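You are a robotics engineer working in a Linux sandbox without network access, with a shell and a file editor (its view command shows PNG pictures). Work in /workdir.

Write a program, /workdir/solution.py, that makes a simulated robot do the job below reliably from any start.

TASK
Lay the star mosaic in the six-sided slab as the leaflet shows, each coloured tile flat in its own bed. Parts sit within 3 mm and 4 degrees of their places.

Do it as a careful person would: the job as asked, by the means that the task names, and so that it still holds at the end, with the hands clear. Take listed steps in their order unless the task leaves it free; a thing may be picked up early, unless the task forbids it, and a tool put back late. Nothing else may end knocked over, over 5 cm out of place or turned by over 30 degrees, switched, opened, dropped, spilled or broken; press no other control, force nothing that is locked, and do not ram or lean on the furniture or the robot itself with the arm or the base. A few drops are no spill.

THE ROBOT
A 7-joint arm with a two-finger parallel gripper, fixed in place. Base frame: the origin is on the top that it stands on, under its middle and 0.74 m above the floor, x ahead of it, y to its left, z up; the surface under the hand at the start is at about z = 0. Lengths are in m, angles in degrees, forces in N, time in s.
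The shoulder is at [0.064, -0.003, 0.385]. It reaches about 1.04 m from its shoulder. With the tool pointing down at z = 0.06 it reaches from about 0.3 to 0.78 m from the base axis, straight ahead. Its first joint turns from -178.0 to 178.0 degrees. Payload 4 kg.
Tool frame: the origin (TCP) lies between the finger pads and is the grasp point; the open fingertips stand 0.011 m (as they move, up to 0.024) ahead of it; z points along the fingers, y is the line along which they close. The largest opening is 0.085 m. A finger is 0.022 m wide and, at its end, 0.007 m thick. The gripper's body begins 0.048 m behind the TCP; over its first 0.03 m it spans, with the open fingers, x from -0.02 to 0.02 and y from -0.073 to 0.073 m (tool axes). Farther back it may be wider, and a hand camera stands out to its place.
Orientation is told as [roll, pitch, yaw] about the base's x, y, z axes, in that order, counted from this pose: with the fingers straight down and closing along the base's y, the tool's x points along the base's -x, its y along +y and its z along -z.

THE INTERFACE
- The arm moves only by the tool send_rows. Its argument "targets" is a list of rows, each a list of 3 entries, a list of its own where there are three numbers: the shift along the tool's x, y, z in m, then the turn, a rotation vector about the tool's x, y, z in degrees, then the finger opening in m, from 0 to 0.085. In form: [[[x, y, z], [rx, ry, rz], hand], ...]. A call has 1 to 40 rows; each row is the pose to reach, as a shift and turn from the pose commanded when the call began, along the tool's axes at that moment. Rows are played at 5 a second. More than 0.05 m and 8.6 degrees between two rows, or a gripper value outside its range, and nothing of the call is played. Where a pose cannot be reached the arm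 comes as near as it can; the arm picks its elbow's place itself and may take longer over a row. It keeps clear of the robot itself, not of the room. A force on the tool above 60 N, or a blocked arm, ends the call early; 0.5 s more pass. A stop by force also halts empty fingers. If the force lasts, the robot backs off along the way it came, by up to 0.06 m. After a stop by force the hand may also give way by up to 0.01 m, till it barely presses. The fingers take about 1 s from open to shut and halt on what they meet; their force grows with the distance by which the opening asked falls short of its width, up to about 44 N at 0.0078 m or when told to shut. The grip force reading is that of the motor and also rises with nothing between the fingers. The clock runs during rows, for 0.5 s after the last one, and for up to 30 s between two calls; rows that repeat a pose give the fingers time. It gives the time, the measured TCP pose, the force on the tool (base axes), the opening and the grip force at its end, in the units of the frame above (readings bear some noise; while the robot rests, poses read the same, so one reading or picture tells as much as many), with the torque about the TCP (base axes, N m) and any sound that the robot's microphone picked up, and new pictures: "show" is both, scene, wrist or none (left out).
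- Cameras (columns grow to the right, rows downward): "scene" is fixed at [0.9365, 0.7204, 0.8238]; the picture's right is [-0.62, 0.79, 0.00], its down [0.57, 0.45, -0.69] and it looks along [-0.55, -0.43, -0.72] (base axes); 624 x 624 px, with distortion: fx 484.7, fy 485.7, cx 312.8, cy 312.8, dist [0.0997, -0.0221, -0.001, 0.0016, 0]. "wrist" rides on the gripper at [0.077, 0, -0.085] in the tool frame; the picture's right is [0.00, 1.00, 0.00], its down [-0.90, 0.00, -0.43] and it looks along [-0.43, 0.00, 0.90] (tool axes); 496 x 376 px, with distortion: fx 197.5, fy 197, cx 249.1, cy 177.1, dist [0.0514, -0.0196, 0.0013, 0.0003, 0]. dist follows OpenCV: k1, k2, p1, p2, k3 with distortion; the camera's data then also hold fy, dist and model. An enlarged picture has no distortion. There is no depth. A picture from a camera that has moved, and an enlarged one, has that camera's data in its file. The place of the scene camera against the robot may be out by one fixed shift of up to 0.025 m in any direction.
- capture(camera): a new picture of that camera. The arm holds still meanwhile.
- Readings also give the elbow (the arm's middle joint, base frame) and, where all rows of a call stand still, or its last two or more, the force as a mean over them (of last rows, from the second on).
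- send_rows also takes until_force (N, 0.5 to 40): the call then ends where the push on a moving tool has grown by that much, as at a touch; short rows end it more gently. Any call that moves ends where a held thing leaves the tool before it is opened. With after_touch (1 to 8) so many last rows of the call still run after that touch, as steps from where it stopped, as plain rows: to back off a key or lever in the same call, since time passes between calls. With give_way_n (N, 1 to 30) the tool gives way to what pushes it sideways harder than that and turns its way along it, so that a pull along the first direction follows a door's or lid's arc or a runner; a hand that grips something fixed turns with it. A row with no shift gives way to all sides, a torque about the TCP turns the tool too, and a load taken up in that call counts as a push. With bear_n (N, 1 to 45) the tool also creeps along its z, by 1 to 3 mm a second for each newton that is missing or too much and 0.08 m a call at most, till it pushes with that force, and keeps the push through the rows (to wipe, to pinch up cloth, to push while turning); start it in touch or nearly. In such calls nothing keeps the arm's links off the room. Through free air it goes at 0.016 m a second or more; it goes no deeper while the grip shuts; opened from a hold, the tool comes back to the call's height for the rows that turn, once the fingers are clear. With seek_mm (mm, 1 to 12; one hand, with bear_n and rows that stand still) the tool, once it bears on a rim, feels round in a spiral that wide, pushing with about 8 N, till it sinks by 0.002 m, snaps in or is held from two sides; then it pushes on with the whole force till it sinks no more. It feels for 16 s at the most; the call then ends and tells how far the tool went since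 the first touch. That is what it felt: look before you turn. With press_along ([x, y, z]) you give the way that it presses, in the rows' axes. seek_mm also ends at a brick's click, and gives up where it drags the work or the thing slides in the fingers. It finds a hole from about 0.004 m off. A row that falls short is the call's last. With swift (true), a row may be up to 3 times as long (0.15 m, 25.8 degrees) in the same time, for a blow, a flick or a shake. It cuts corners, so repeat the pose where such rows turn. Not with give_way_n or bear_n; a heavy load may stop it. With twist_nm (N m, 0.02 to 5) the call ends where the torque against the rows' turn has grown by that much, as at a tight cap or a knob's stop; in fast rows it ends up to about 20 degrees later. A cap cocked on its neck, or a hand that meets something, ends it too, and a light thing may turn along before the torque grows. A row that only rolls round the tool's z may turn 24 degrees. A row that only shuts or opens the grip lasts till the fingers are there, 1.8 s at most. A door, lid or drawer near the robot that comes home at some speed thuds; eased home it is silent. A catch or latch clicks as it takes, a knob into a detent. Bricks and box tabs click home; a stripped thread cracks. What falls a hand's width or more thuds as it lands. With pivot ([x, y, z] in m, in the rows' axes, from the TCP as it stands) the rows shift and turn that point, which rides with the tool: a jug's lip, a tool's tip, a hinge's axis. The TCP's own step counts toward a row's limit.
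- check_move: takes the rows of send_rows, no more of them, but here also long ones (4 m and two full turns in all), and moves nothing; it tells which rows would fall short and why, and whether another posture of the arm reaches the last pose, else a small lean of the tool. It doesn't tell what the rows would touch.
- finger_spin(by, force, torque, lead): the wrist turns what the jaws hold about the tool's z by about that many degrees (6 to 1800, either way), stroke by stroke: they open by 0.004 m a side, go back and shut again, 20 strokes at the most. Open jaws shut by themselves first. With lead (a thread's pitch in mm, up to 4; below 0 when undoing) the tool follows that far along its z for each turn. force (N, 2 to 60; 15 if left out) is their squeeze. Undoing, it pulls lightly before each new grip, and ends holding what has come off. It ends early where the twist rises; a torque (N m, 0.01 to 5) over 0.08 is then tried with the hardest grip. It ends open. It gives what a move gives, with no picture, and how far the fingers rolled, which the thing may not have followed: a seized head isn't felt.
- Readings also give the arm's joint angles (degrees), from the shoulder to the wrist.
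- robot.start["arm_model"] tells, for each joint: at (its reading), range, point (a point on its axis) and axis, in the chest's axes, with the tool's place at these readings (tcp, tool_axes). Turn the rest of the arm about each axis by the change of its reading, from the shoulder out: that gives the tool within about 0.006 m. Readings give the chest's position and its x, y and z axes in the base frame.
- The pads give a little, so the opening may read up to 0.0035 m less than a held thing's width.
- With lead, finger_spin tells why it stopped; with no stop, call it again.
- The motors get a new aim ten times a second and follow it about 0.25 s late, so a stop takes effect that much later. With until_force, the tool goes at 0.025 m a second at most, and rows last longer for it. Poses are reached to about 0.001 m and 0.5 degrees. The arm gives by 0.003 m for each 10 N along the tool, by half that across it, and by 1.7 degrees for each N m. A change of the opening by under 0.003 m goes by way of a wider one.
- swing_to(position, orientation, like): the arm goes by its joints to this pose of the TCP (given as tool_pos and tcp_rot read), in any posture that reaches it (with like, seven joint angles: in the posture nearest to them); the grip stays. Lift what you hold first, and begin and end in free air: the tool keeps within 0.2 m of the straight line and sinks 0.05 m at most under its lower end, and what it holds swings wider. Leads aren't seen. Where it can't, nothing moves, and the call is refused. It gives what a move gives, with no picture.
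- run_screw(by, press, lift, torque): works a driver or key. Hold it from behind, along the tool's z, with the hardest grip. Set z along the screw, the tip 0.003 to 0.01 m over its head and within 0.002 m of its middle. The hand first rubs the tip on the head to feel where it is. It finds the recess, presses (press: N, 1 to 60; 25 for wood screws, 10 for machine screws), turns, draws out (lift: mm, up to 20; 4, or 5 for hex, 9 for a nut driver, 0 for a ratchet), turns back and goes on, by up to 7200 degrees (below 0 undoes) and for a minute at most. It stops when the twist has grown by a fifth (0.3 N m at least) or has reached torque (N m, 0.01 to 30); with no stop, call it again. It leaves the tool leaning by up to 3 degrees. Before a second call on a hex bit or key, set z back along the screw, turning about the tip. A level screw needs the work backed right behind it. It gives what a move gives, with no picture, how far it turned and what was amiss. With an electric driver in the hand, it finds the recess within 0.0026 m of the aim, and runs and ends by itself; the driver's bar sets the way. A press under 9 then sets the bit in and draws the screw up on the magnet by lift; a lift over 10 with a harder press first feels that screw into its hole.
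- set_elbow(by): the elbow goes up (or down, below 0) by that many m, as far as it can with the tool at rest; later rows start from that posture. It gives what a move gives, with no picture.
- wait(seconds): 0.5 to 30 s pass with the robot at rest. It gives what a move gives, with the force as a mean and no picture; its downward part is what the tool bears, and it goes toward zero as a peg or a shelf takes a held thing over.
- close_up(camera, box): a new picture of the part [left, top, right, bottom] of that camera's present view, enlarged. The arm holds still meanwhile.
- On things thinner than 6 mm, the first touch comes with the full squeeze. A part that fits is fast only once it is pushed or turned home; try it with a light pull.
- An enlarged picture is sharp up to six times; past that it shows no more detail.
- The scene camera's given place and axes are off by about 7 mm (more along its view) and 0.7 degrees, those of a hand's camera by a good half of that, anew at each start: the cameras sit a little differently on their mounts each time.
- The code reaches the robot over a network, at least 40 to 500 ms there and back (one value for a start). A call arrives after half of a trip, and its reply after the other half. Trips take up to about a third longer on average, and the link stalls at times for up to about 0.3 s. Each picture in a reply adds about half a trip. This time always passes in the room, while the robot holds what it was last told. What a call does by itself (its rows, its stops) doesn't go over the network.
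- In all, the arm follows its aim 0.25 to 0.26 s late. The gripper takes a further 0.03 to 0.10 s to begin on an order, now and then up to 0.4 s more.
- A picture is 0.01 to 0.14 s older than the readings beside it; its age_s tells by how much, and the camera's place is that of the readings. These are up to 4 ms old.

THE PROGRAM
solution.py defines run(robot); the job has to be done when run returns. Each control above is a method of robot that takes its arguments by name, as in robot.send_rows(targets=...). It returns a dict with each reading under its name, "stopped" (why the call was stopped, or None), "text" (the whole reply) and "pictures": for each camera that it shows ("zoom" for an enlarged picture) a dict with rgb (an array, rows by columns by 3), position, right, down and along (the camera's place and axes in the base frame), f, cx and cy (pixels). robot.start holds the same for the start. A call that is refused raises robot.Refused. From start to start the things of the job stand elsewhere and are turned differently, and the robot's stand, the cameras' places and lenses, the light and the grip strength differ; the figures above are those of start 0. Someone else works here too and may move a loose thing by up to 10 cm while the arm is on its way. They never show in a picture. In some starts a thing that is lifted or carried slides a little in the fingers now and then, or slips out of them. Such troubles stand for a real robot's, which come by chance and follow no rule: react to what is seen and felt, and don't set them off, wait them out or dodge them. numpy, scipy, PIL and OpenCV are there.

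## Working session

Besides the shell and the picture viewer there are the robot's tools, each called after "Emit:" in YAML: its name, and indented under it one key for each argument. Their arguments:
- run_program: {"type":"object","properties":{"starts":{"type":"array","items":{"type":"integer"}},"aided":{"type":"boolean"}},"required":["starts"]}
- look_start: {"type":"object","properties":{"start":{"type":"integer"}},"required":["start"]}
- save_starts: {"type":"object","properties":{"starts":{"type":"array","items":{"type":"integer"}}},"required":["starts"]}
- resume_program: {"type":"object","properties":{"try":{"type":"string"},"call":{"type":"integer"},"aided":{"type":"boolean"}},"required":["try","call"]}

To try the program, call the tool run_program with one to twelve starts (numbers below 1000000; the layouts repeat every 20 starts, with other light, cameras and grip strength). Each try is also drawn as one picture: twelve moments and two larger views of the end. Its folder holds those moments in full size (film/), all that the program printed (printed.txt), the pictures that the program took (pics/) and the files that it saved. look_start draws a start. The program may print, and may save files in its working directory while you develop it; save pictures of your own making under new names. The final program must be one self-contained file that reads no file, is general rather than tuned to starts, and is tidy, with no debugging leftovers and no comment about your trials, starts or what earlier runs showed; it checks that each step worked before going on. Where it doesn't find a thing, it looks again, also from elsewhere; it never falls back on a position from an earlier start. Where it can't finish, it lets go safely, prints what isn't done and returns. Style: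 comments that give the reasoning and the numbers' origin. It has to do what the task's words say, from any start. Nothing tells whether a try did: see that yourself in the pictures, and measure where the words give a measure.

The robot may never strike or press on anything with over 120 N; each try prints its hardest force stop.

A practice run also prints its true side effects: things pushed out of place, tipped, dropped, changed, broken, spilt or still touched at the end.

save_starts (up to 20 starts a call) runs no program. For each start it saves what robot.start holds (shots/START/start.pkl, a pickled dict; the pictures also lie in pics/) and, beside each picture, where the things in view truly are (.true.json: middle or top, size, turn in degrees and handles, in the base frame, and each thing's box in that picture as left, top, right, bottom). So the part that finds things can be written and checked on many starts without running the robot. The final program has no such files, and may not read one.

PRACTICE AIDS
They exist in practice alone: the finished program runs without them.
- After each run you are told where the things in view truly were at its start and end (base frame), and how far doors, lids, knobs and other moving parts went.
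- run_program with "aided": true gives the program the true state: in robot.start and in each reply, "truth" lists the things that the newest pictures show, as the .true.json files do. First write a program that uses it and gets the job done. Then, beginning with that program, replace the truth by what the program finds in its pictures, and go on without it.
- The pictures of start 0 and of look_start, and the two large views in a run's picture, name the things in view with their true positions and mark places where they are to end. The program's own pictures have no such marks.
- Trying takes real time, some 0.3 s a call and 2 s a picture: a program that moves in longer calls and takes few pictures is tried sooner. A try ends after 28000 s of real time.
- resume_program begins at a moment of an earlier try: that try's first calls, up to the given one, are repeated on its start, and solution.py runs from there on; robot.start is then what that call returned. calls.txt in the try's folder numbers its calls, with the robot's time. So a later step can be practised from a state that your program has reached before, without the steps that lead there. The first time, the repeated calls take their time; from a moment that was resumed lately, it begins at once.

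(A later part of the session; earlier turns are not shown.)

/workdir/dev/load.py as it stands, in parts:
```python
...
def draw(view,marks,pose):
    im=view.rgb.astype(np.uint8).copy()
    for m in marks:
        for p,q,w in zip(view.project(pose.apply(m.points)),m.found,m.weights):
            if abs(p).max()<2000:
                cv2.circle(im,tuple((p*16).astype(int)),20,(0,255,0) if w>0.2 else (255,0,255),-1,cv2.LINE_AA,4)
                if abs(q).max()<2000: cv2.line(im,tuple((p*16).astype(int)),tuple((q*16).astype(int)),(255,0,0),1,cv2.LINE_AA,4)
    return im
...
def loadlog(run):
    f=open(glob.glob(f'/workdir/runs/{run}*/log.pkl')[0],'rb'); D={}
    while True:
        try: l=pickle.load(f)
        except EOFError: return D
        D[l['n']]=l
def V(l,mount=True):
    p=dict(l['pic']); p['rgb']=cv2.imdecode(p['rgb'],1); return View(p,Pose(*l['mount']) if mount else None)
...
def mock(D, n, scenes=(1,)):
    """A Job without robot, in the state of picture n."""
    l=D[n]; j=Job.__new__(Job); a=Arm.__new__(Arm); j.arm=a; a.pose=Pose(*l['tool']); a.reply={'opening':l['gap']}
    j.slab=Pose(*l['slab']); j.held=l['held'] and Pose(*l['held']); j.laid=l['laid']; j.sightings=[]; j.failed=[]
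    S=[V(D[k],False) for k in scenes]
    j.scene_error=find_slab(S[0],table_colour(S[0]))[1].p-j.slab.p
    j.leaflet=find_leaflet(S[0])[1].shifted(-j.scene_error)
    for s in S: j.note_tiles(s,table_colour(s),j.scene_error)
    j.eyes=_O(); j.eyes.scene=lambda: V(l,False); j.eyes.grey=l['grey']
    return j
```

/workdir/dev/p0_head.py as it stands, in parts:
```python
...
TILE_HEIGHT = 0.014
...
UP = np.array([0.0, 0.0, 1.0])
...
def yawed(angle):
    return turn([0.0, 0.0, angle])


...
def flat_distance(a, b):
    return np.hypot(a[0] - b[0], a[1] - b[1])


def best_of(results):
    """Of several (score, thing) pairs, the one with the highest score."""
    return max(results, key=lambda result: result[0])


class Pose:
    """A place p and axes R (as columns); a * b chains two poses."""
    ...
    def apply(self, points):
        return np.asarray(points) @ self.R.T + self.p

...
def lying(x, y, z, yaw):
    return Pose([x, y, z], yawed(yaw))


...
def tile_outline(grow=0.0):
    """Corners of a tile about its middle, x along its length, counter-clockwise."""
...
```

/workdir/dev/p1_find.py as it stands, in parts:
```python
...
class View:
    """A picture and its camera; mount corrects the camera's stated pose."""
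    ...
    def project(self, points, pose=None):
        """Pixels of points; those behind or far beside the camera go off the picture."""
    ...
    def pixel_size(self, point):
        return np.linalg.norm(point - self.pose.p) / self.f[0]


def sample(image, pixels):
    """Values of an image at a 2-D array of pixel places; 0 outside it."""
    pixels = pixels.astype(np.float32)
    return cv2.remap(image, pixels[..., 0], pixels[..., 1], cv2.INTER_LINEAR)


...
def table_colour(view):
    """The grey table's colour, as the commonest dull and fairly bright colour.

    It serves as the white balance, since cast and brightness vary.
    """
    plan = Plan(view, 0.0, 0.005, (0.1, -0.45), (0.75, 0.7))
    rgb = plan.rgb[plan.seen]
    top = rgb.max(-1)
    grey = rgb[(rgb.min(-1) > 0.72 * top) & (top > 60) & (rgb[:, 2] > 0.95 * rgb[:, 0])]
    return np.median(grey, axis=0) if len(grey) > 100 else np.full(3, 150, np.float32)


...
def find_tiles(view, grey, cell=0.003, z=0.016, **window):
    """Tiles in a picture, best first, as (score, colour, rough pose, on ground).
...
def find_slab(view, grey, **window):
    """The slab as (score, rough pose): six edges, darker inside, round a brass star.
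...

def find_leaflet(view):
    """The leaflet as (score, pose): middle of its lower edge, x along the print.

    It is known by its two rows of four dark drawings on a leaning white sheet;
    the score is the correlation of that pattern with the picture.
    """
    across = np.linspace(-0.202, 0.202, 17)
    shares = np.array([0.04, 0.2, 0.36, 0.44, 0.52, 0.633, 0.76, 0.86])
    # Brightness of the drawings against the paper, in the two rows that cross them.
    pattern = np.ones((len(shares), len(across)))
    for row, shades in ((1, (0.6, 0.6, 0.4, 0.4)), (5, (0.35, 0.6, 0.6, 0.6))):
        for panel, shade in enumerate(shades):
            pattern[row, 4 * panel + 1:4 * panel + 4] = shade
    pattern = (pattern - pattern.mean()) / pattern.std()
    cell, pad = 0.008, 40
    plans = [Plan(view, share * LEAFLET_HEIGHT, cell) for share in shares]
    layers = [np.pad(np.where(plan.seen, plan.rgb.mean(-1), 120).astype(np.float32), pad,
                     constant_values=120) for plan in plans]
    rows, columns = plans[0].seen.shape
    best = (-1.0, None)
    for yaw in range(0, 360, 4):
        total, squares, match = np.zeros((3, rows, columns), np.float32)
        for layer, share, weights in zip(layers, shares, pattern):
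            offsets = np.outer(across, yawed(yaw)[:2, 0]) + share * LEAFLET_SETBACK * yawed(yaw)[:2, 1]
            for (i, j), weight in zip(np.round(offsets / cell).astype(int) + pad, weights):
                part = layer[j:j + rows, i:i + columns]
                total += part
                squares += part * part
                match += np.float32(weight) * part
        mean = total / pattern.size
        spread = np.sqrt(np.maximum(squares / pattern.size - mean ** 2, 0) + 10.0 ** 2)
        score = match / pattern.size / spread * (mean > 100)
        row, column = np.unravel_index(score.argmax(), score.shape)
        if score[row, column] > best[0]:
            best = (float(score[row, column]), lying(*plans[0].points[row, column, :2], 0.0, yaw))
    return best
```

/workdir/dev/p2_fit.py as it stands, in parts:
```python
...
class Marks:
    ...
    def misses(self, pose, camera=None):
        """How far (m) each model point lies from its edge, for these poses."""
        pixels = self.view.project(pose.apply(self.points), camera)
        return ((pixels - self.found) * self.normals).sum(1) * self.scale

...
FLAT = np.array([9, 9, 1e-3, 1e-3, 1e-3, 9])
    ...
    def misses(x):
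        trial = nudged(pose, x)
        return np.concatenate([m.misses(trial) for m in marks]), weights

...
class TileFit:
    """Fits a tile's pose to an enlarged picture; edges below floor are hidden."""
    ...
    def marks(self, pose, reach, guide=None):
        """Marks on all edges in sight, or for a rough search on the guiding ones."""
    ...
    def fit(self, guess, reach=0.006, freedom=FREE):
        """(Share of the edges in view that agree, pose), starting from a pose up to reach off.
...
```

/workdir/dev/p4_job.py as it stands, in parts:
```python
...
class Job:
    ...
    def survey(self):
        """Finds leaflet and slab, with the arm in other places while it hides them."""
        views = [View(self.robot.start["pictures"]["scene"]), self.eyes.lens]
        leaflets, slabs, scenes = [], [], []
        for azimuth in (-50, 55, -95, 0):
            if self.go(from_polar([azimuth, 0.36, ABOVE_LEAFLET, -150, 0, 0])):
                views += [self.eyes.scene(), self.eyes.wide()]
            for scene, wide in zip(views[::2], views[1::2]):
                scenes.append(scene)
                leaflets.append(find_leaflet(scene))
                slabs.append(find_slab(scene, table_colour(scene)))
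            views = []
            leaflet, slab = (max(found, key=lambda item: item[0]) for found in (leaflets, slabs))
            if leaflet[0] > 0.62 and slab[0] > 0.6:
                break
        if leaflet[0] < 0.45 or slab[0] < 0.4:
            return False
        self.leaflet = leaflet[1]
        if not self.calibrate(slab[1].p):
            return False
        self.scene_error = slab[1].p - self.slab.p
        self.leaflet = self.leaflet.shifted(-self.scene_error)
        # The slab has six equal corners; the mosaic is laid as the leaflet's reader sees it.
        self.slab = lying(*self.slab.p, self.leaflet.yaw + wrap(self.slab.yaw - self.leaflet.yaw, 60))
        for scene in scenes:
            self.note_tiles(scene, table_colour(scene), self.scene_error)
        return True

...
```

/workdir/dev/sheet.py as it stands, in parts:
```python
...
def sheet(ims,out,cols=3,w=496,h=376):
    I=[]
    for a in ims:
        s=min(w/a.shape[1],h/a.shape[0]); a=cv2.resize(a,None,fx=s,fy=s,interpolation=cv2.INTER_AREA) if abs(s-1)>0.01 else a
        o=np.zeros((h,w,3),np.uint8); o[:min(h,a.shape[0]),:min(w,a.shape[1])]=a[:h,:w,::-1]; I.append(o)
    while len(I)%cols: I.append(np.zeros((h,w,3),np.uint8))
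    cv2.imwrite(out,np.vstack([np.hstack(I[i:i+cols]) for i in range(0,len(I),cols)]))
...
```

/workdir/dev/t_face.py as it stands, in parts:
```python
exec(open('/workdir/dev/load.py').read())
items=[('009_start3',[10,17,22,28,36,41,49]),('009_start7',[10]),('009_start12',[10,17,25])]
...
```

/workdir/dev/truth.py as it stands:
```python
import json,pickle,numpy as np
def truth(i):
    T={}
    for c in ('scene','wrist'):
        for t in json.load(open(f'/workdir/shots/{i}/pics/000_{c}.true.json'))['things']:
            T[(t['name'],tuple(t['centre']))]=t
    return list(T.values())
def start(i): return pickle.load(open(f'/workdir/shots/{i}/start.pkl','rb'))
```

```bash
cd /workdir && nproc && python - <<'E'
p='dev/p1_find.py'; s=open(p).read()
s=s.replace('def find_leaflet(view):','def find_leaflet(view, grey):')
s=s.replace('''    layers = [np.pad(np.where(plan.seen, plan.rgb.mean(-1), 120).astype(np.float32), pad,
                     constant_values=120) for plan in plans]''','''    layers = [np.pad(np.where(plan.seen, (plan.rgb / grey).mean(-1), 0.85).astype(np.float32), pad,
                     constant_values=0.85) for plan in plans]''')
s=s.replace("+ 10.0 ** 2)","+ 0.07 ** 2)").replace("(mean > 100)","(mean > 0.65)")
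s=s.replace("(top > 60)","(top > 0.35 * np.percentile(top, 90))")
open(p,'w').write(s)
p='dev/p4_job.py'; s=open(p).read()
s=s.replace("leaflets.append(find_leaflet(scene))","leaflets.append(find_leaflet(scene, table_colour(scene)))")
open(p,'w').write(s)
p='dev/load.py'; s=open(p).read()
s=s.replace("find_leaflet(S[0])","find_leaflet(S[0],table_colour(S[0]))")
open(p,'w').write(s)
E
cat > dev/t_find.py <<'E'
exec(open('/workdir/dev/load.py').read())
import os; from multiprocessing import Pool
def one(i):
    s=start(i); T=truth(i); cam='scene'
    v=View(s['pictures'][cam]); g=table_colour(v)
    F=find_tiles(v,g); sc,sl=find_slab(v,g)
    ts=[t for t in T if 'slab' in t['name']][0]
    vis=[t for t in json.load(open(f'shots/{i}/pics/000_{cam}.true.json'))['things'] if t['name'].endswith('tile') and 'box' in t]
    tl=[t for t in T if t['name'].endswith('tile')]
    fp=0;S=[];got=[]
    for f in F:
        m=[t for t in tl if t['name'].startswith(f[1]) and flat_distance(t['centre'],f[2].p)<0.05]
        if m: S.append(f[0]); got.append(tuple(m[0]['centre']))
        elif f[3]: fp+=1
    miss=[t['name'][0] for t in vis if tuple(t['centre']) not in got]
    o=f"{i} g{g.round()} w{table_colour(View(s['pictures']['wrist'])).round()} miss {''.join(miss)} min {min(S+[1]):.2f} FP {fp} slab {sc:.2f} {flat_distance(sl.p,ts['centre'])*1000:.0f}"
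    lc,lp=find_leaflet(v,g)
    o+=f" leaf {lc:.2f} {(lp.p[:2]*100).round()} {lp.yaw:.0f}"
    for t in T:
        if 'leaf' in t['name']: o+=f" err {((lp.p-(t['centre']-0.0965*yawed(t['yaw'])[:,1]))[:2]*1000).round()} {lp.yaw-t['yaw']:.0f}"
    return o
cv2.setNumThreads(1)
with Pool(os.cpu_count()) as p: print('\n'.join(p.map(one,sorted(map(int,os.listdir('shots')),key=lambda i:(i%20,i)))))
E
time python dev/t_find.py
```

```text
2
0 g[134. 141. 151.] w[154. 156. 163.] miss  min 0.86 FP 8 slab 0.90 15 leaf 0.75 [19. 53.] 92 err [-12.  -0.] 3
200 g[149. 159. 169.] w[197. 216. 231.] miss  min 0.89 FP 7 slab 1.25 15 leaf 0.49 [47. 79.] 0 err [268. 264.] -89
220 g[129. 144. 158.] w[135. 140. 147.] miss  min 0.87 FP 7 slab 1.04 17 leaf 0.61 [19. 53.] 92 err [-12.  -0.] 3
1 g[167. 182. 192.] w[125. 130. 134.] miss  min 0.83 FP 3 slab 0.86 1 leaf 0.68 [21. 58.] 88
201 g[129. 144. 154.] w[142. 156. 172.] miss t min 0.82 FP 8 slab 1.22 4 leaf 0.79 [21. 57.] 88
221 g[124. 134. 145.] w[131. 143. 156.] miss y min 0.58 FP 8 slab 1.14 11 leaf 0.72 [19. 58.] 88
2 g[184. 193. 205.] w[166. 177. 191.] miss  min 0.86 FP 5 slab 0.95 9 leaf 0.75 [18. 57.] 96 err [-19. -11.] 1
202 g[145. 157. 162.] w[138. 152. 163.] miss  min 0.63 FP 11 slab 1.01 11 leaf 0.75 [19. 58.] 96
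222 g[137. 144. 152.] w[133. 138. 144.] miss  min 0.78 FP 6 slab 0.63 13 leaf 0.77 [17. 58.] 96
3 g[131. 142. 153.] w[124. 135. 145.] miss  min 0.55 FP 6 slab 1.24 12 leaf 0.80 [19. 56.] 92
203 g[150. 157. 162.] w[175. 185. 189.] miss  min 0.89 FP 6 slab 1.00 10 leaf 0.77 [19. 53.] 92 err [-17. -15.] 0
223 g[131. 139. 148.] w[151. 168. 175.] miss  min 0.84 FP 11 slab 1.44 6 leaf 0.82 [20. 55.] 92 err [-9.  1.] 0
4 g[114. 126. 133.] w[108. 114. 117.] miss  min 0.85 FP 5 slab 1.04 11 leaf 0.74 [18. 57.] 84
204 g[134. 143. 157.] w[120. 135. 146.] miss  min 0.47 FP 5 slab 0.92 12 leaf 0.57 [17. 57.] 80
224 g[133. 141. 153.] w[134. 144. 155.] miss  min 0.88 FP 6 slab 1.17 17 leaf 0.53 [ 27. -41.] 180 err [  70. -965.] 97
5 g[127. 133. 142.] w[125. 134. 142.] miss  min 0.93 FP 4 slab 0.91 35 leaf 0.66 [17. 49.] 96
205 g[139. 148. 164.] w[155. 161. 172.] miss  min 0.86 FP 10 slab 1.13 3 leaf 0.50 [-21.  41.] 88 err [-411.  -43.] -8
225 g[136. 144. 157.] w[126. 136. 147.] miss  min 0.92 FP 3 slab 1.04 13 leaf 0.70 [17. 47.] 96
6 g[115. 132. 145.] w[142. 158. 172.] miss y min 0.88 FP 7 slab 0.78 5 leaf 0.71 [18. 63.] 88
206 g[124. 126. 133.] w[132. 142. 149.] miss  min 0.94 FP 8 slab 0.84 12 leaf 0.77 [17. 61.] 88
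226 g[140. 152. 167.] w[150. 150. 157.] miss  min 0.86 FP 11 slab 1.12 19 leaf 0.72 [20. 65.] 88 err [-7. 23.] 2
7 g[147. 153. 163.] w[183. 186. 195.] miss  min 0.65 FP 11 slab 0.69 8 leaf 0.78 [19. 54.] 92
207 g[147. 156. 164.] w[134. 152. 165.] miss  min 0.82 FP 10 slab 1.12 20 leaf 0.61 [18. 55.] 96 err [-23.  -1.] 3
227 g[144. 152. 163.] w[173. 184. 198.] miss  min 0.81 FP 9 slab 0.93 6 leaf 0.74 [19. 54.] 96
8 g[154. 161. 166.] w[147. 155. 161.] miss  min 0.62 FP 10 slab 1.29 8 leaf 0.80 [20. 45.] 88 err [-17.  -5.] 0
208 g[122. 133. 143.] w[122. 134. 141.] miss  min 0.63 FP 11 slab 1.08 10 leaf 0.49 [46. 69.] 0 err [247. 227.] -88
228 g[150. 157. 162.] w[153. 165. 172.] miss  min 0.88 FP 6 slab 0.92 22 leaf 0.71 [19. 48.] 88
9 g[121. 135. 143.] w[ 97. 113. 122.] miss  min 0.62 FP 8 slab 0.87 11 leaf 0.77 [21. 62.] 92
209 g[136. 148. 161.] w[148. 163. 174.] miss  min 0.69 FP 7 slab 0.85 6 leaf 0.75 [20. 61.] 92
229 g[128. 148. 165.] w[148. 163. 176.] miss  min 0.90 FP 6 slab 0.91 8 leaf 0.82 [20. 61.] 92
10 g[117. 132. 146.] w[124. 139. 150.] miss  min 0.83 FP 5 slab 1.31 20 leaf 0.75 [23. 45.] 96 err [ 5. -3.] 1
110 g[75. 82. 87.] w[145. 163. 176.] miss r min 0.87 FP 7 slab 0.98 16 leaf 0.81 [21. 44.] 96 err [-11. -11.] 1
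210 g[144. 163. 187.] w[147. 160. 176.] miss  min 0.77 FP 5 slab 1.25 1 leaf 0.52 [40. 68.] 0 err [173. 229.] -95
230 g[140. 150. 155.] w[121. 132. 139.] miss  min 0.86 FP 7 slab 1.16 33 leaf 0.74 [21. 49.] 96
11 g[131. 146. 158.] w[129. 145. 162.] miss  min 0.68 FP 4 slab 0.86 15 leaf 0.59 [23. 56.] 92
211 g[150. 161. 170.] w[147. 160. 165.] miss  min 0.85 FP 7 slab 0.88 9 leaf 0.70 [20. 56.] 96 err [-34.  -8.] 4
231 g[130. 142. 162.] w[125. 133. 145.] miss  min 0.77 FP 9 slab 0.91 9 leaf 0.73 [21. 56.] 92 err [-18.  -8.] 0
12 g[140. 152. 161.] w[144. 158. 168.] miss  min 0.80 FP 5 slab 1.30 27 leaf 0.72 [24. 52.] 88 err [ 14. -24.] 1
212 g[110. 124. 137.] w[127. 136. 150.] miss  min 0.83 FP 8 slab 0.97 27 leaf 0.80 [23. 53.] 88
232 g[170. 186. 199.] w[143. 155. 168.] miss  min 0.78 FP 5 slab 0.88 16 leaf 0.70 [22. 54.] 92 err [-2.  0.] 5
13 g[114. 126. 137.] w[135. 145. 152.] miss  min 0.85 FP 5 slab 0.99 22 leaf 0.76 [20. 58.] 104
213 g[115. 128. 136.] w[139. 153. 166.] miss  min 0.92 FP 6 slab 0.88 9 leaf 0.48 [36. 53.] 112 err [161. -63.] 7
233 g[127. 137. 151.] w[130. 139. 149.] miss  min 0.88 FP 5 slab 0.88 7 leaf 0.57 [18. 61.] 108 err [-15.   9.] 3
14 g[158. 175. 187.] w[155. 187. 203.] miss  min 0.73 FP 6 slab 1.30 16 leaf 0.51 [ 39. -41.] 176 err [ 189. -973.] 89
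214 g[146. 150. 152.] w[130. 149. 161.] miss  min 0.70 FP 11 slab 1.03 11 leaf 0.81 [18. 57.] 88
234 g[124. 134. 142.] w[116. 130. 139.] miss  min 0.80 FP 8 slab 1.11 12 leaf 0.48 [45. 77.] 4 err [253. 203.] -83
15 g[150. 156. 161.] w[162. 168. 170.] miss  min 0.88 FP 3 slab 0.95 15 leaf 0.70 [21. 42.] 92 err [-18.   7.] 3
215 g[130. 144. 162.] w[132. 148. 161.] miss  min 0.82 FP 12 slab 0.99 3 leaf 0.50 [20. 42.] 92 err [-26.   7.] 3
235 g[145. 150. 152.] w[129. 140. 148.] miss  min 0.92 FP 9 slab 1.12 11 leaf 0.51 [19. 43.] 96 err [-34.  15.] 7
16 g[170. 179. 188.] w[134. 141. 145.] miss  min 0.80 FP 3 slab 1.22 24 leaf 0.67 [20. 65.] 88 err [-21. -13.] 1
216 g[136. 143. 154.] w[150. 161. 170.] miss  min 0.89 FP 5 slab 0.72 11 leaf 0.65 [21. 68.] 88
236 g[136. 145. 151.] w[133. 133. 132.] miss  min 0.89 FP 9 slab 1.15 5 leaf 0.53 [40. 84.] 0
17 g[138. 148. 153.] w[141. 152. 156.] miss  min 0.81 FP 5 slab 1.07 24 leaf 0.60 [53. 28.] 44 err [-24.  24.] -1
217 g[136. 142. 145.] w[133. 141. 140.] miss  min 0.74 FP 3 slab 0.91 16 leaf 0.60 [54. 25.] 44
237 g[155. 166. 173.] w[175. 193. 204.] miss  min 0.78 FP 4 slab 0.89 21 leaf 0.52 [53. 25.] 44 err [-24.   0.] -1
18 g[153. 161. 169.] w[134. 148. 159.] miss  min 0.83 FP 5 slab 1.31 4 leaf 0.77 [19. 51.] 84
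218 g[164. 174. 181.] w[158. 165. 169.] miss  min 0.91 FP 6 slab 1.13 23 leaf 0.81 [17. 49.] 84
238 g[134. 141. 158.] w[118. 133. 149.] miss  min 0.93 FP 7 slab 1.05 4 leaf 0.82 [19. 50.] 84
19 g[151. 153. 154.] w[151. 160. 164.] miss  min 0.77 FP 5 slab 0.96 20 leaf 0.55 [81. 22.] -44 err [333.  -9.] -90
219 g[170. 175. 188.] w[160. 171. 184.] miss  min 0.81 FP 11 slab 0.99 7 leaf 0.54 [70. 34.] -44 err [221. 111.] -90
real	2m55.267s
user	5m22.087s
sys	0m2.743s
```

```bash
cd /workdir && cat > /tmp/a.py <<'E'
exec(open('/workdir/dev/load.py').read())
sheet([start(i)['pictures']['scene']['rgb'] for i in (200,224,205,208,210,213,14,234,236,19,219,237)],'/workdir/view/a.png',4,400,400)
E
python /tmp/a.py
```

```text
(no output)
```

View /workdir/view/a.png

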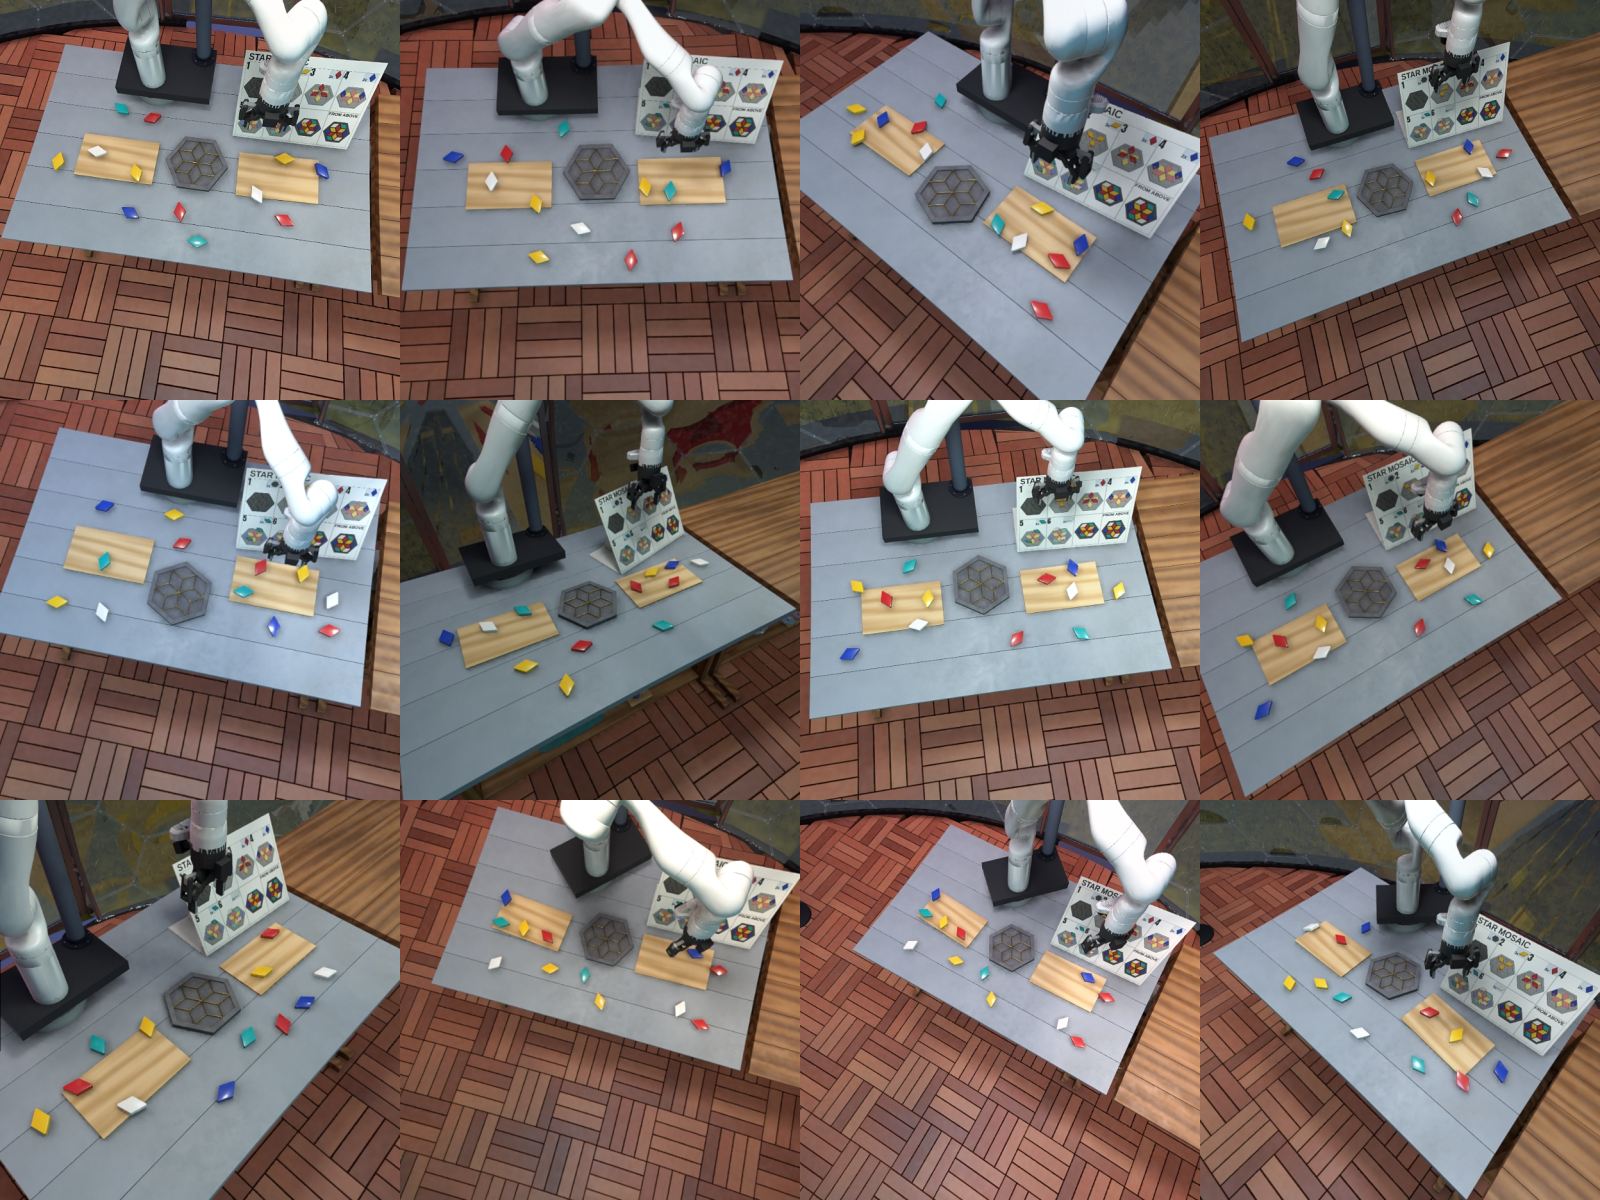

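```bash
cd /workdir && grep -h find_leaflet runs/010_start1{00,02,04,05,09,13,14}/out.txt | cut -c18-26 | tr '\n' ' '; cat > /tmp/a.py <<'E'
exec(open('/workdir/dev/load.py').read())
ims=[]
for run,ns in (('010_start104',[10,13,14]),('010_start104',[17,20,21]),('010_start114',[10,13,14]),('010_start114',[17,20,21])):
    D=loadlog(run); ims+=[V(D[n]).rgb.astype(np.uint8) for n in ns]
sheet(ims,'/workdir/view/a.png',3,496,376)
E
python /tmp/a.py
```

```text
 (0.767,<  (0.769,<  (0.814,<  (0.814,<  (0.734,<  (0.748,<  (0.601,<  (0.772,<  (0.646,<  (0.838,<  (0.377,<  (0.738,<  (0.731,<  (0.786,< 
```

View /workdir/view/a.png

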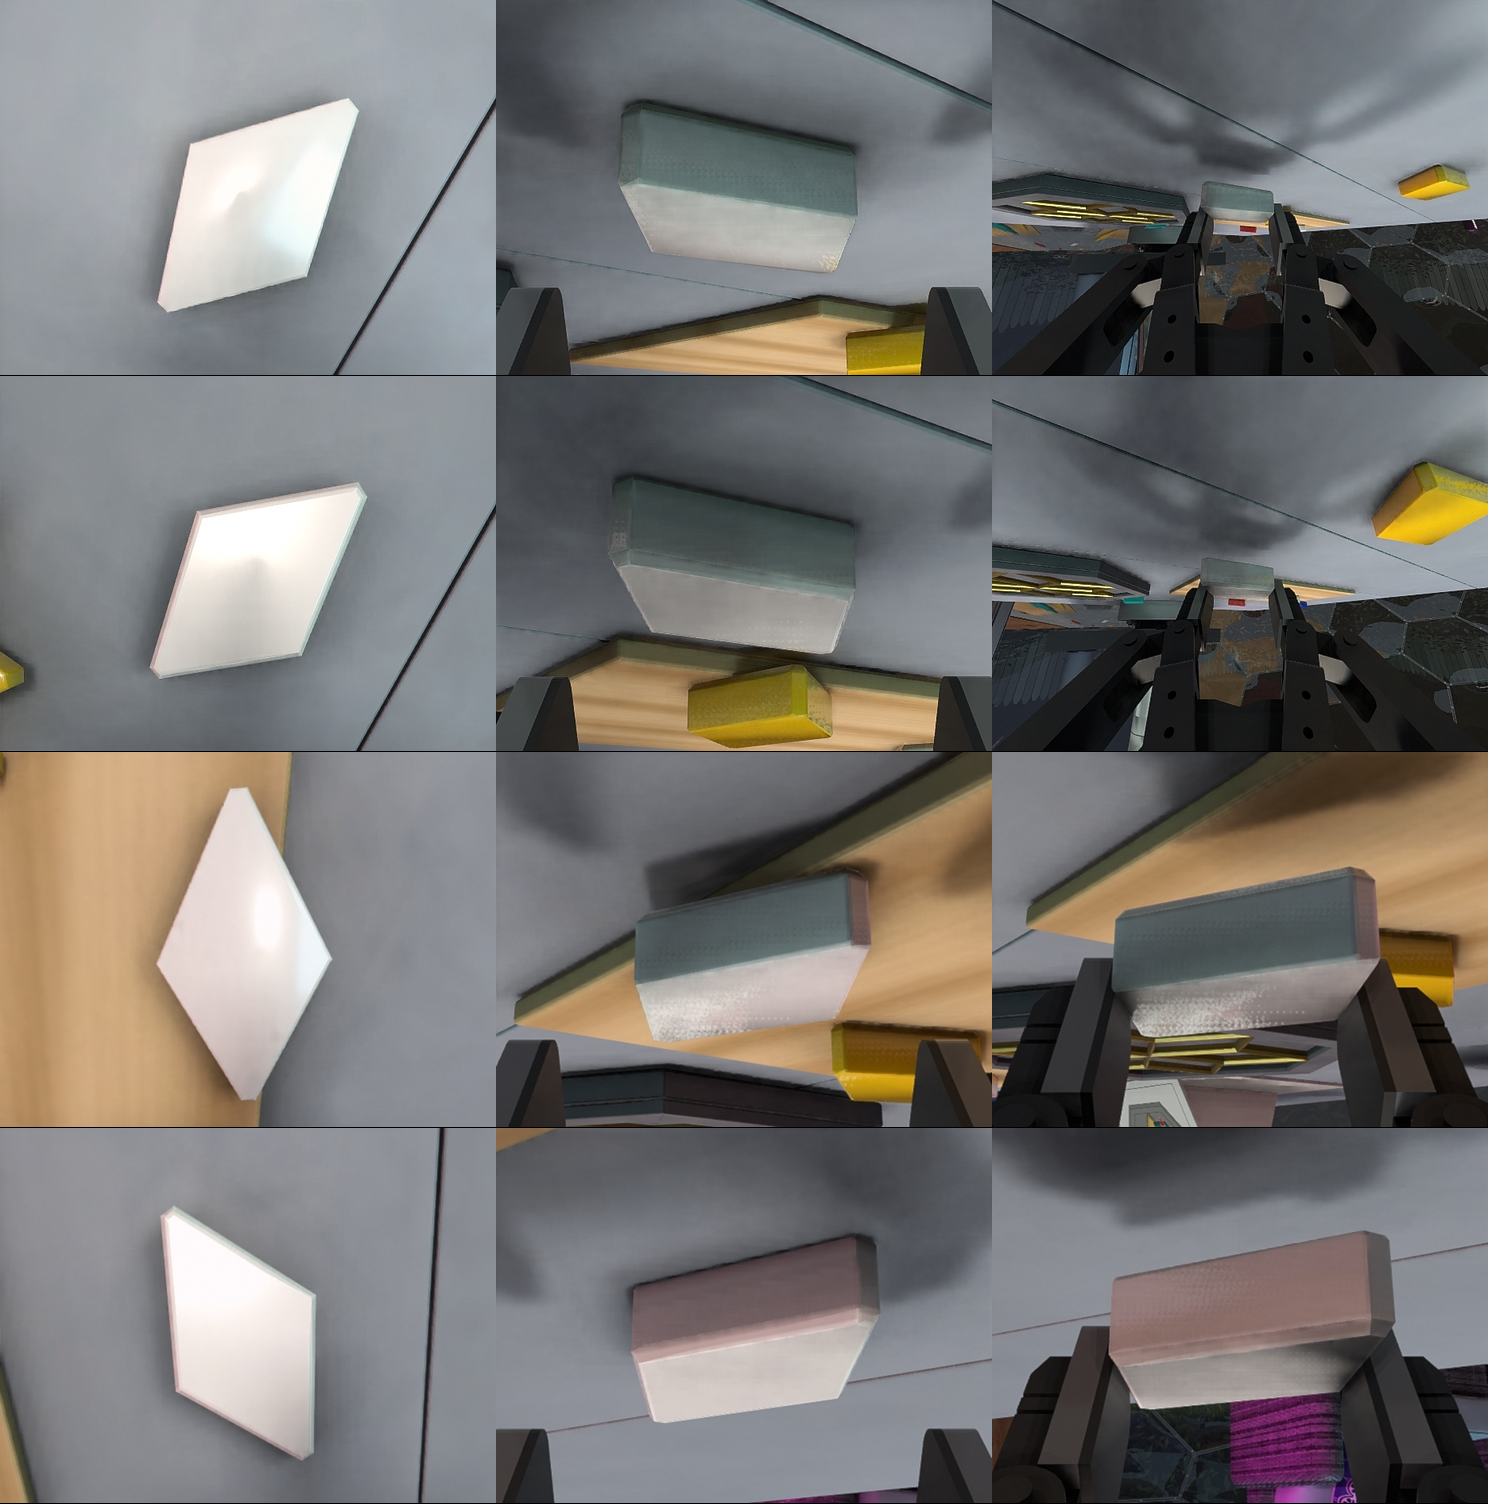

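```bash
cd /workdir && cat > dev/t_face.py <<'E'
exec(open('/workdir/dev/load.py').read())
import re,os
data=[]
for f in sorted(glob.glob('/workdir/runs/009*/out.txt')+glob.glob('/workdir/runs/010*/out.txt')):
    run=f.split('/')[-2]; D=loadlog(run)
    for m in re.finditer(r'^TOP (\w+) (\d+)',open(f).read(),re.M):
        col,n=m[1],int(m[2]); l=D[n]; v=V(l)
        T=[t for t in l['truth'] if t['name']==col+' tile']
        if not T: continue
        t=min(T,key=lambda t:np.linalg.norm(v.project(np.array(t['centre']))-[v.rgb.shape[1]/2,v.rgb.shape[0]/2]))
        if t['tilt'] not in (0,180): continue
        best=(0,None)
        for k in range(3):
            ft=TileFit(v,col,l['grey']); best=best_of([best,ft.fit(lying(*t['centre'],t['yaw']+60*k),freedom=FLAT)])
        q,tile=best
        data.append(dict(run=run,n=n,col=col,flip=t['tilt']>90,q=q,tile=(tile.p,tile.R),l=l))
pickle.dump(data,open('/tmp/face.pkl','wb')); print(len(data),sum(d['flip'] for d in data),sorted(round(d['q'],2) for d in data))
E
python dev/t_face.py; cat > /tmp/a.py <<'E'
exec(open('/workdir/dev/load.py').read())
data=pickle.load(open('/tmp/face.pkl','rb')); data.sort(key=lambda d:(d['flip'],d['col']))
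strips=[]
for d in data:
    v=V(d['l']); tile=Pose(*d['tile']); o=tile_outline(); row=[]
    for a,b in ((1,2),(2,3),(4,5),(5,0)):
        A,B=o[a],o[b]; t=(B-A)/np.linalg.norm(B-A); inw=np.cross(UP,t)
        pts=A+np.linspace(0.12,0.88,50)[:,None,None]*(B-A)+np.arange(-0.001,0.005,0.0001)[None,:,None]*inw+UP*0.0065
        im=sample(v.rgb,v.project(tile.apply(pts))); im[:3,10]=255*(not d['flip']); im[:3,30]=255*(not d['flip']); row.append(im); row.append(np.zeros((50,2,3)))
    strips.append(np.vstack([np.hstack(row+[np.zeros((50,8,3))]),np.zeros((4,256,3))]))
strips+= [strips[0]*0]*(-len(strips)%5)
im=np.vstack([np.hstack(strips[i:i+5]) for i in range(0,len(strips),5)])
cv2.imwrite('/workdir/view/a.png',cv2.resize(im,None,fx=1.25,fy=1.25)[...,::-1].astype(np.uint8))
E
python /tmp/a.py
```

```text
44 15 [np.float64(0.55), np.float64(0.61), np.float64(0.66), np.float64(0.66), np.float64(0.74), np.float64(0.74), np.float64(0.74), np.float64(0.76), np.float64(0.79), np.float64(0.82), np.float64(0.84), np.float64(0.89), np.float64(0.89), np.float64(0.92), np.float64(0.92), np.float64(0.92), np.float64(0.93), np.float64(0.95), np.float64(0.95), np.float64(0.95), np.float64(0.95), np.float64(0.95), np.float64(0.95), np.float64(0.95), np.float64(0.95), np.float64(0.97), np.float64(0.97), np.float64(0.97), np.float64(0.97), np.float64(0.97), np.float64(0.97), np.float64(0.97), np.float64(0.97), np.float64(0.97), np.float64(0.97), np.float64(0.97), np.float64(1.0), np.float64(1.0), np.float64(1.0), np.float64(1.0), np.float64(1.0), np.float64(1.0), np.float64(1.0), np.float64(1.0)]
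```

View /workdir/view/a.png

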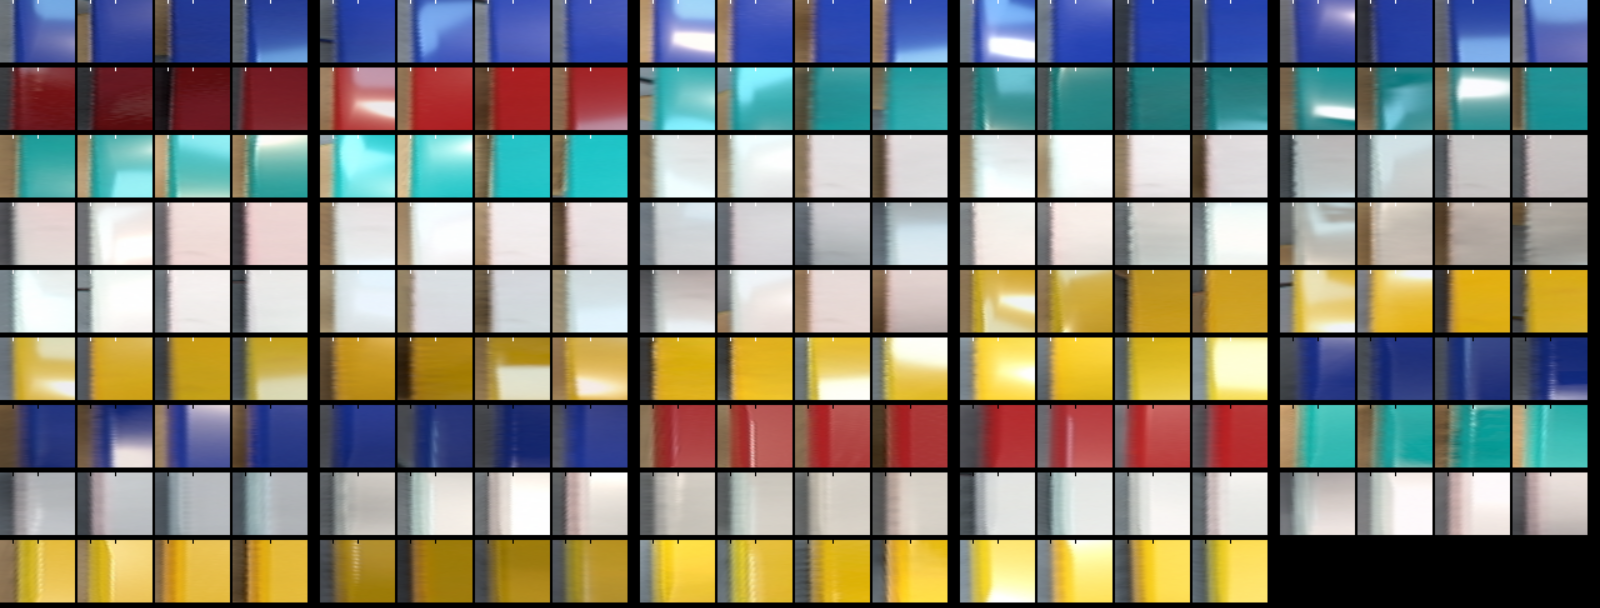

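```bash
cd /workdir && cat > /tmp/a.py <<'E'
exec(open('/workdir/dev/load.py').read())
data=pickle.load(open('/tmp/face.pkl','rb')); data.sort(key=lambda d:(d['flip'],d['col']))
def back_edge(view,tile,q=50):
    outline=tile_outline(); insets=np.arange(0.0014,0.0046,0.0001); logs=np.log(view.rgb+25); out=[]
    for k in (1,2,4,5):
        a,b=outline[k],outline[(k+1)%6]; inward=np.cross(UP,b-a)/np.linalg.norm(b-a)
        grid=np.linspace(a,b,80)[10:-10,None]+insets[:,None]*inward+UP*TILE_HEIGHT/2
        strips=sample(logs,view.project(tile.apply(grid))).reshape(4,15,-1,3).mean(1)
        slope=np.linalg.norm(strips[:,6:]-strips[:,:-6],axis=2)
        out+=list(slope[:,:11].max(1)-slope[:,-11:].max(1))
    return np.percentile(out,q)
for q in (25,50,75):
    r=[back_edge(V(d['l']),Pose(*d['tile']),q) for d in data]
    print(q,'up',np.sort([x for x,d in zip(r,data) if not d['flip']]).round(3)[-12:]); print('  down',np.array([x for x,d in zip(r,data) if d['flip']]).round(3))
print([ (d['col'][0],d['flip'],round(float(d['q']),2),d['run'][-3:],d['n']) for d in data if d['q']<0.85])
E
python /tmp/a.py
```

```text
25 up [0.    0.001 0.001 0.001 0.002 0.002 0.003 0.003 0.004 0.006 0.006 0.006]
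  down [0.348 0.303 0.272 0.433 0.22  0.331 0.032 0.067 0.04  0.062 0.059 0.533 0.175 0.309 0.465]
50 up [0.008 0.009 0.013 0.014 0.015 0.015 0.015 0.015 0.015 0.016 0.019 0.025]
  down [0.446 0.419 0.361 0.514 0.304 0.367 0.071 0.133 0.058 0.077 0.103 0.574 0.329 0.394 0.543]
75 up [0.033 0.041 0.057 0.063 0.066 0.069 0.074 0.076 0.081 0.084 0.1   0.114]
  down [0.601 0.776 0.506 0.633 0.367 0.533 0.099 0.188 0.071 0.104 0.175 0.664 0.374 0.518 0.585]
[('b', False, 0.74, '105', 24), ('r', False, 0.82, '114', 40), ('t', False, 0.74, '102', 24), ('t', False, 0.76, '104', 36), ('b', True, 0.61, '100', 21), ('b', True, 0.66, '105', 31), ('b', True, 0.74, '114', 32), ('r', True, 0.66, '114', 46), ('t', True, 0.55, '104', 42), ('y', True, 0.84, '100', 35), ('y', True, 0.79, '113', 30)]
```

```bash
cd /workdir && cat > /tmp/a.py <<'E'
exec(open('/workdir/dev/load.py').read())
data=pickle.load(open('/tmp/face.pkl','rb')); ims=[]
for d in data:
    if d['q']<0.83 and len(ims)<6 and (not d['flip'] or d['q']<0.62):
        v=V(d['l']); tile=Pose(*d['tile']); f=TileFit(v,d['col'],d['l']['grey']); m=f.marks(tile,0.0006)
        ims.append(draw(v,[m],tile)); print(d['run'],d['n'],v.rgb.shape,v.pixel_size(tile.p),(m.misses(tile)*1000).round(1))
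        for up in (True,False):
            f=TileFit(v,d['col'],d['l']['grey'],face_up=up); q,p=f.fit(tile); print('   ',up,round(f.fit(tile,freedom=FLAT)[0],2),round(q,2),((p.p-tile.p)*1000).round(1))
sheet(ims,'/workdir/view/a.png',3,496,400)
E
python /tmp/a.py
```

```text
010_start100 21 (375, 496, 3) 0.0003021522760712002 [ 0.7  0.5  0.6  0.7  0.7  0.7  0.7  0.7  0.7  0.5 -0.   0.   0.2  0.1  0.2  0.1  0.1 -0.  -0.1  0.3 -0.   0.   0.   0.   0.   0.   0.  -0.  -0.   0.4  0.5  0.7  0.6  0.7  0.5  0.6  0.4  0.4]
    True 0.61 0.95 [ 0.5 -0.2 -2.6]
    False 0.95 0.95 [ 0.6 -0.2 -1. ]
010_start102 24 (375, 496, 3) 0.00027929280314367157 [0.4 0.3 0.2 0.2 0.2 0.2 0.2 0.2 0.3 0.3 0.6 0.6 0.6 0.6 0.6 0.5 0.5 0.5 0.6 0.6 0.2 0.1 0.1 0.  0.1 0.3 0.4 0.5 0.5 0.  0.  0.  0.  0.1 0.1 0.1 0.1 0.1]
    True 0.74 0.97 [-0.2 -0.1 -2.1]
    False 0.95 0.97 [-0.3 -0.1 -0.5]
010_start104 36 (375, 496, 3) 0.0002852551537299674 [ 0.6  0.6  0.6  0.6  0.6  0.5  0.5  0.5  0.5  0.5  0.1  0.1  0.1  0.1  0.1  0.1  0.   0.1  0.1  0.3  0.1  0.1  0.1  0.1  0.1  0.1  0.   0.  -0.1  0.2  0.1  0.1  0.1  0.1  0.2  0.2  0.3  0.2]
    True 0.76 0.97 [ 0.4 -0.2 -1.8]
    False 0.97 0.97 [ 0.4 -0.1 -0.2]
010_start104 42 (375, 496, 3) 0.00028327868602167776 [ 0.6  0.6  0.6  0.6  0.6  0.6  0.6  0.6  0.4  0.3  0.5  0.2  0.1  0.1  0.1  0.6  0.6  0.   0.6  0.6  0.6  0.1  0.1  0.   0.   0.   0.6 -0.1  0.2  0.2  0.5  0.5  0.5  0.5  0.5  0.6  0.6 -0.1]
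    True 0.53 0.92 [ 0.1  0.3 -5.7]
    False 0.68 0.92 [ 0.2  0.1 -4.1]
010_start105 24 (375, 496, 3) 0.0002876334271443028 [ 0.3  0.1  0.1  0.1  0.1  0.   0.   0.   0.  -0.   0.2  0.2  0.2  0.2  0.2  0.2  0.1  0.2  0.1  0.6  0.6  0.6  0.6  0.5  0.5  0.6  0.6  0.6  0.6  0.3  0.2  0.2  0.2  0.2  0.1  0.1  0.1  0. ]
    True 0.74 1.0 [ 0.1  0.3 -1.8]
    False 1.0 1.0 [ 0.1  0.3 -0.2]
010_start114 40 (375, 496, 3) 0.0002846705218147379 [ 0.3  0.1  0.   0.1  0.   0.1  0.   0.   0.  -0.   0.2  0.1  0.1  0.1  0.1  0.1  0.1  0.1  0.1  0.6  0.6  0.6  0.6  0.5  0.5  0.   0.  -0.   0.5  0.2  0.2  0.2  0.2  0.1  0.1  0.1  0.1  0. ]
    True 0.82 1.0 [ 0.1  0.3 -1.5]
    False 1.0 1.0 [0.1 0.3 0.1]
```

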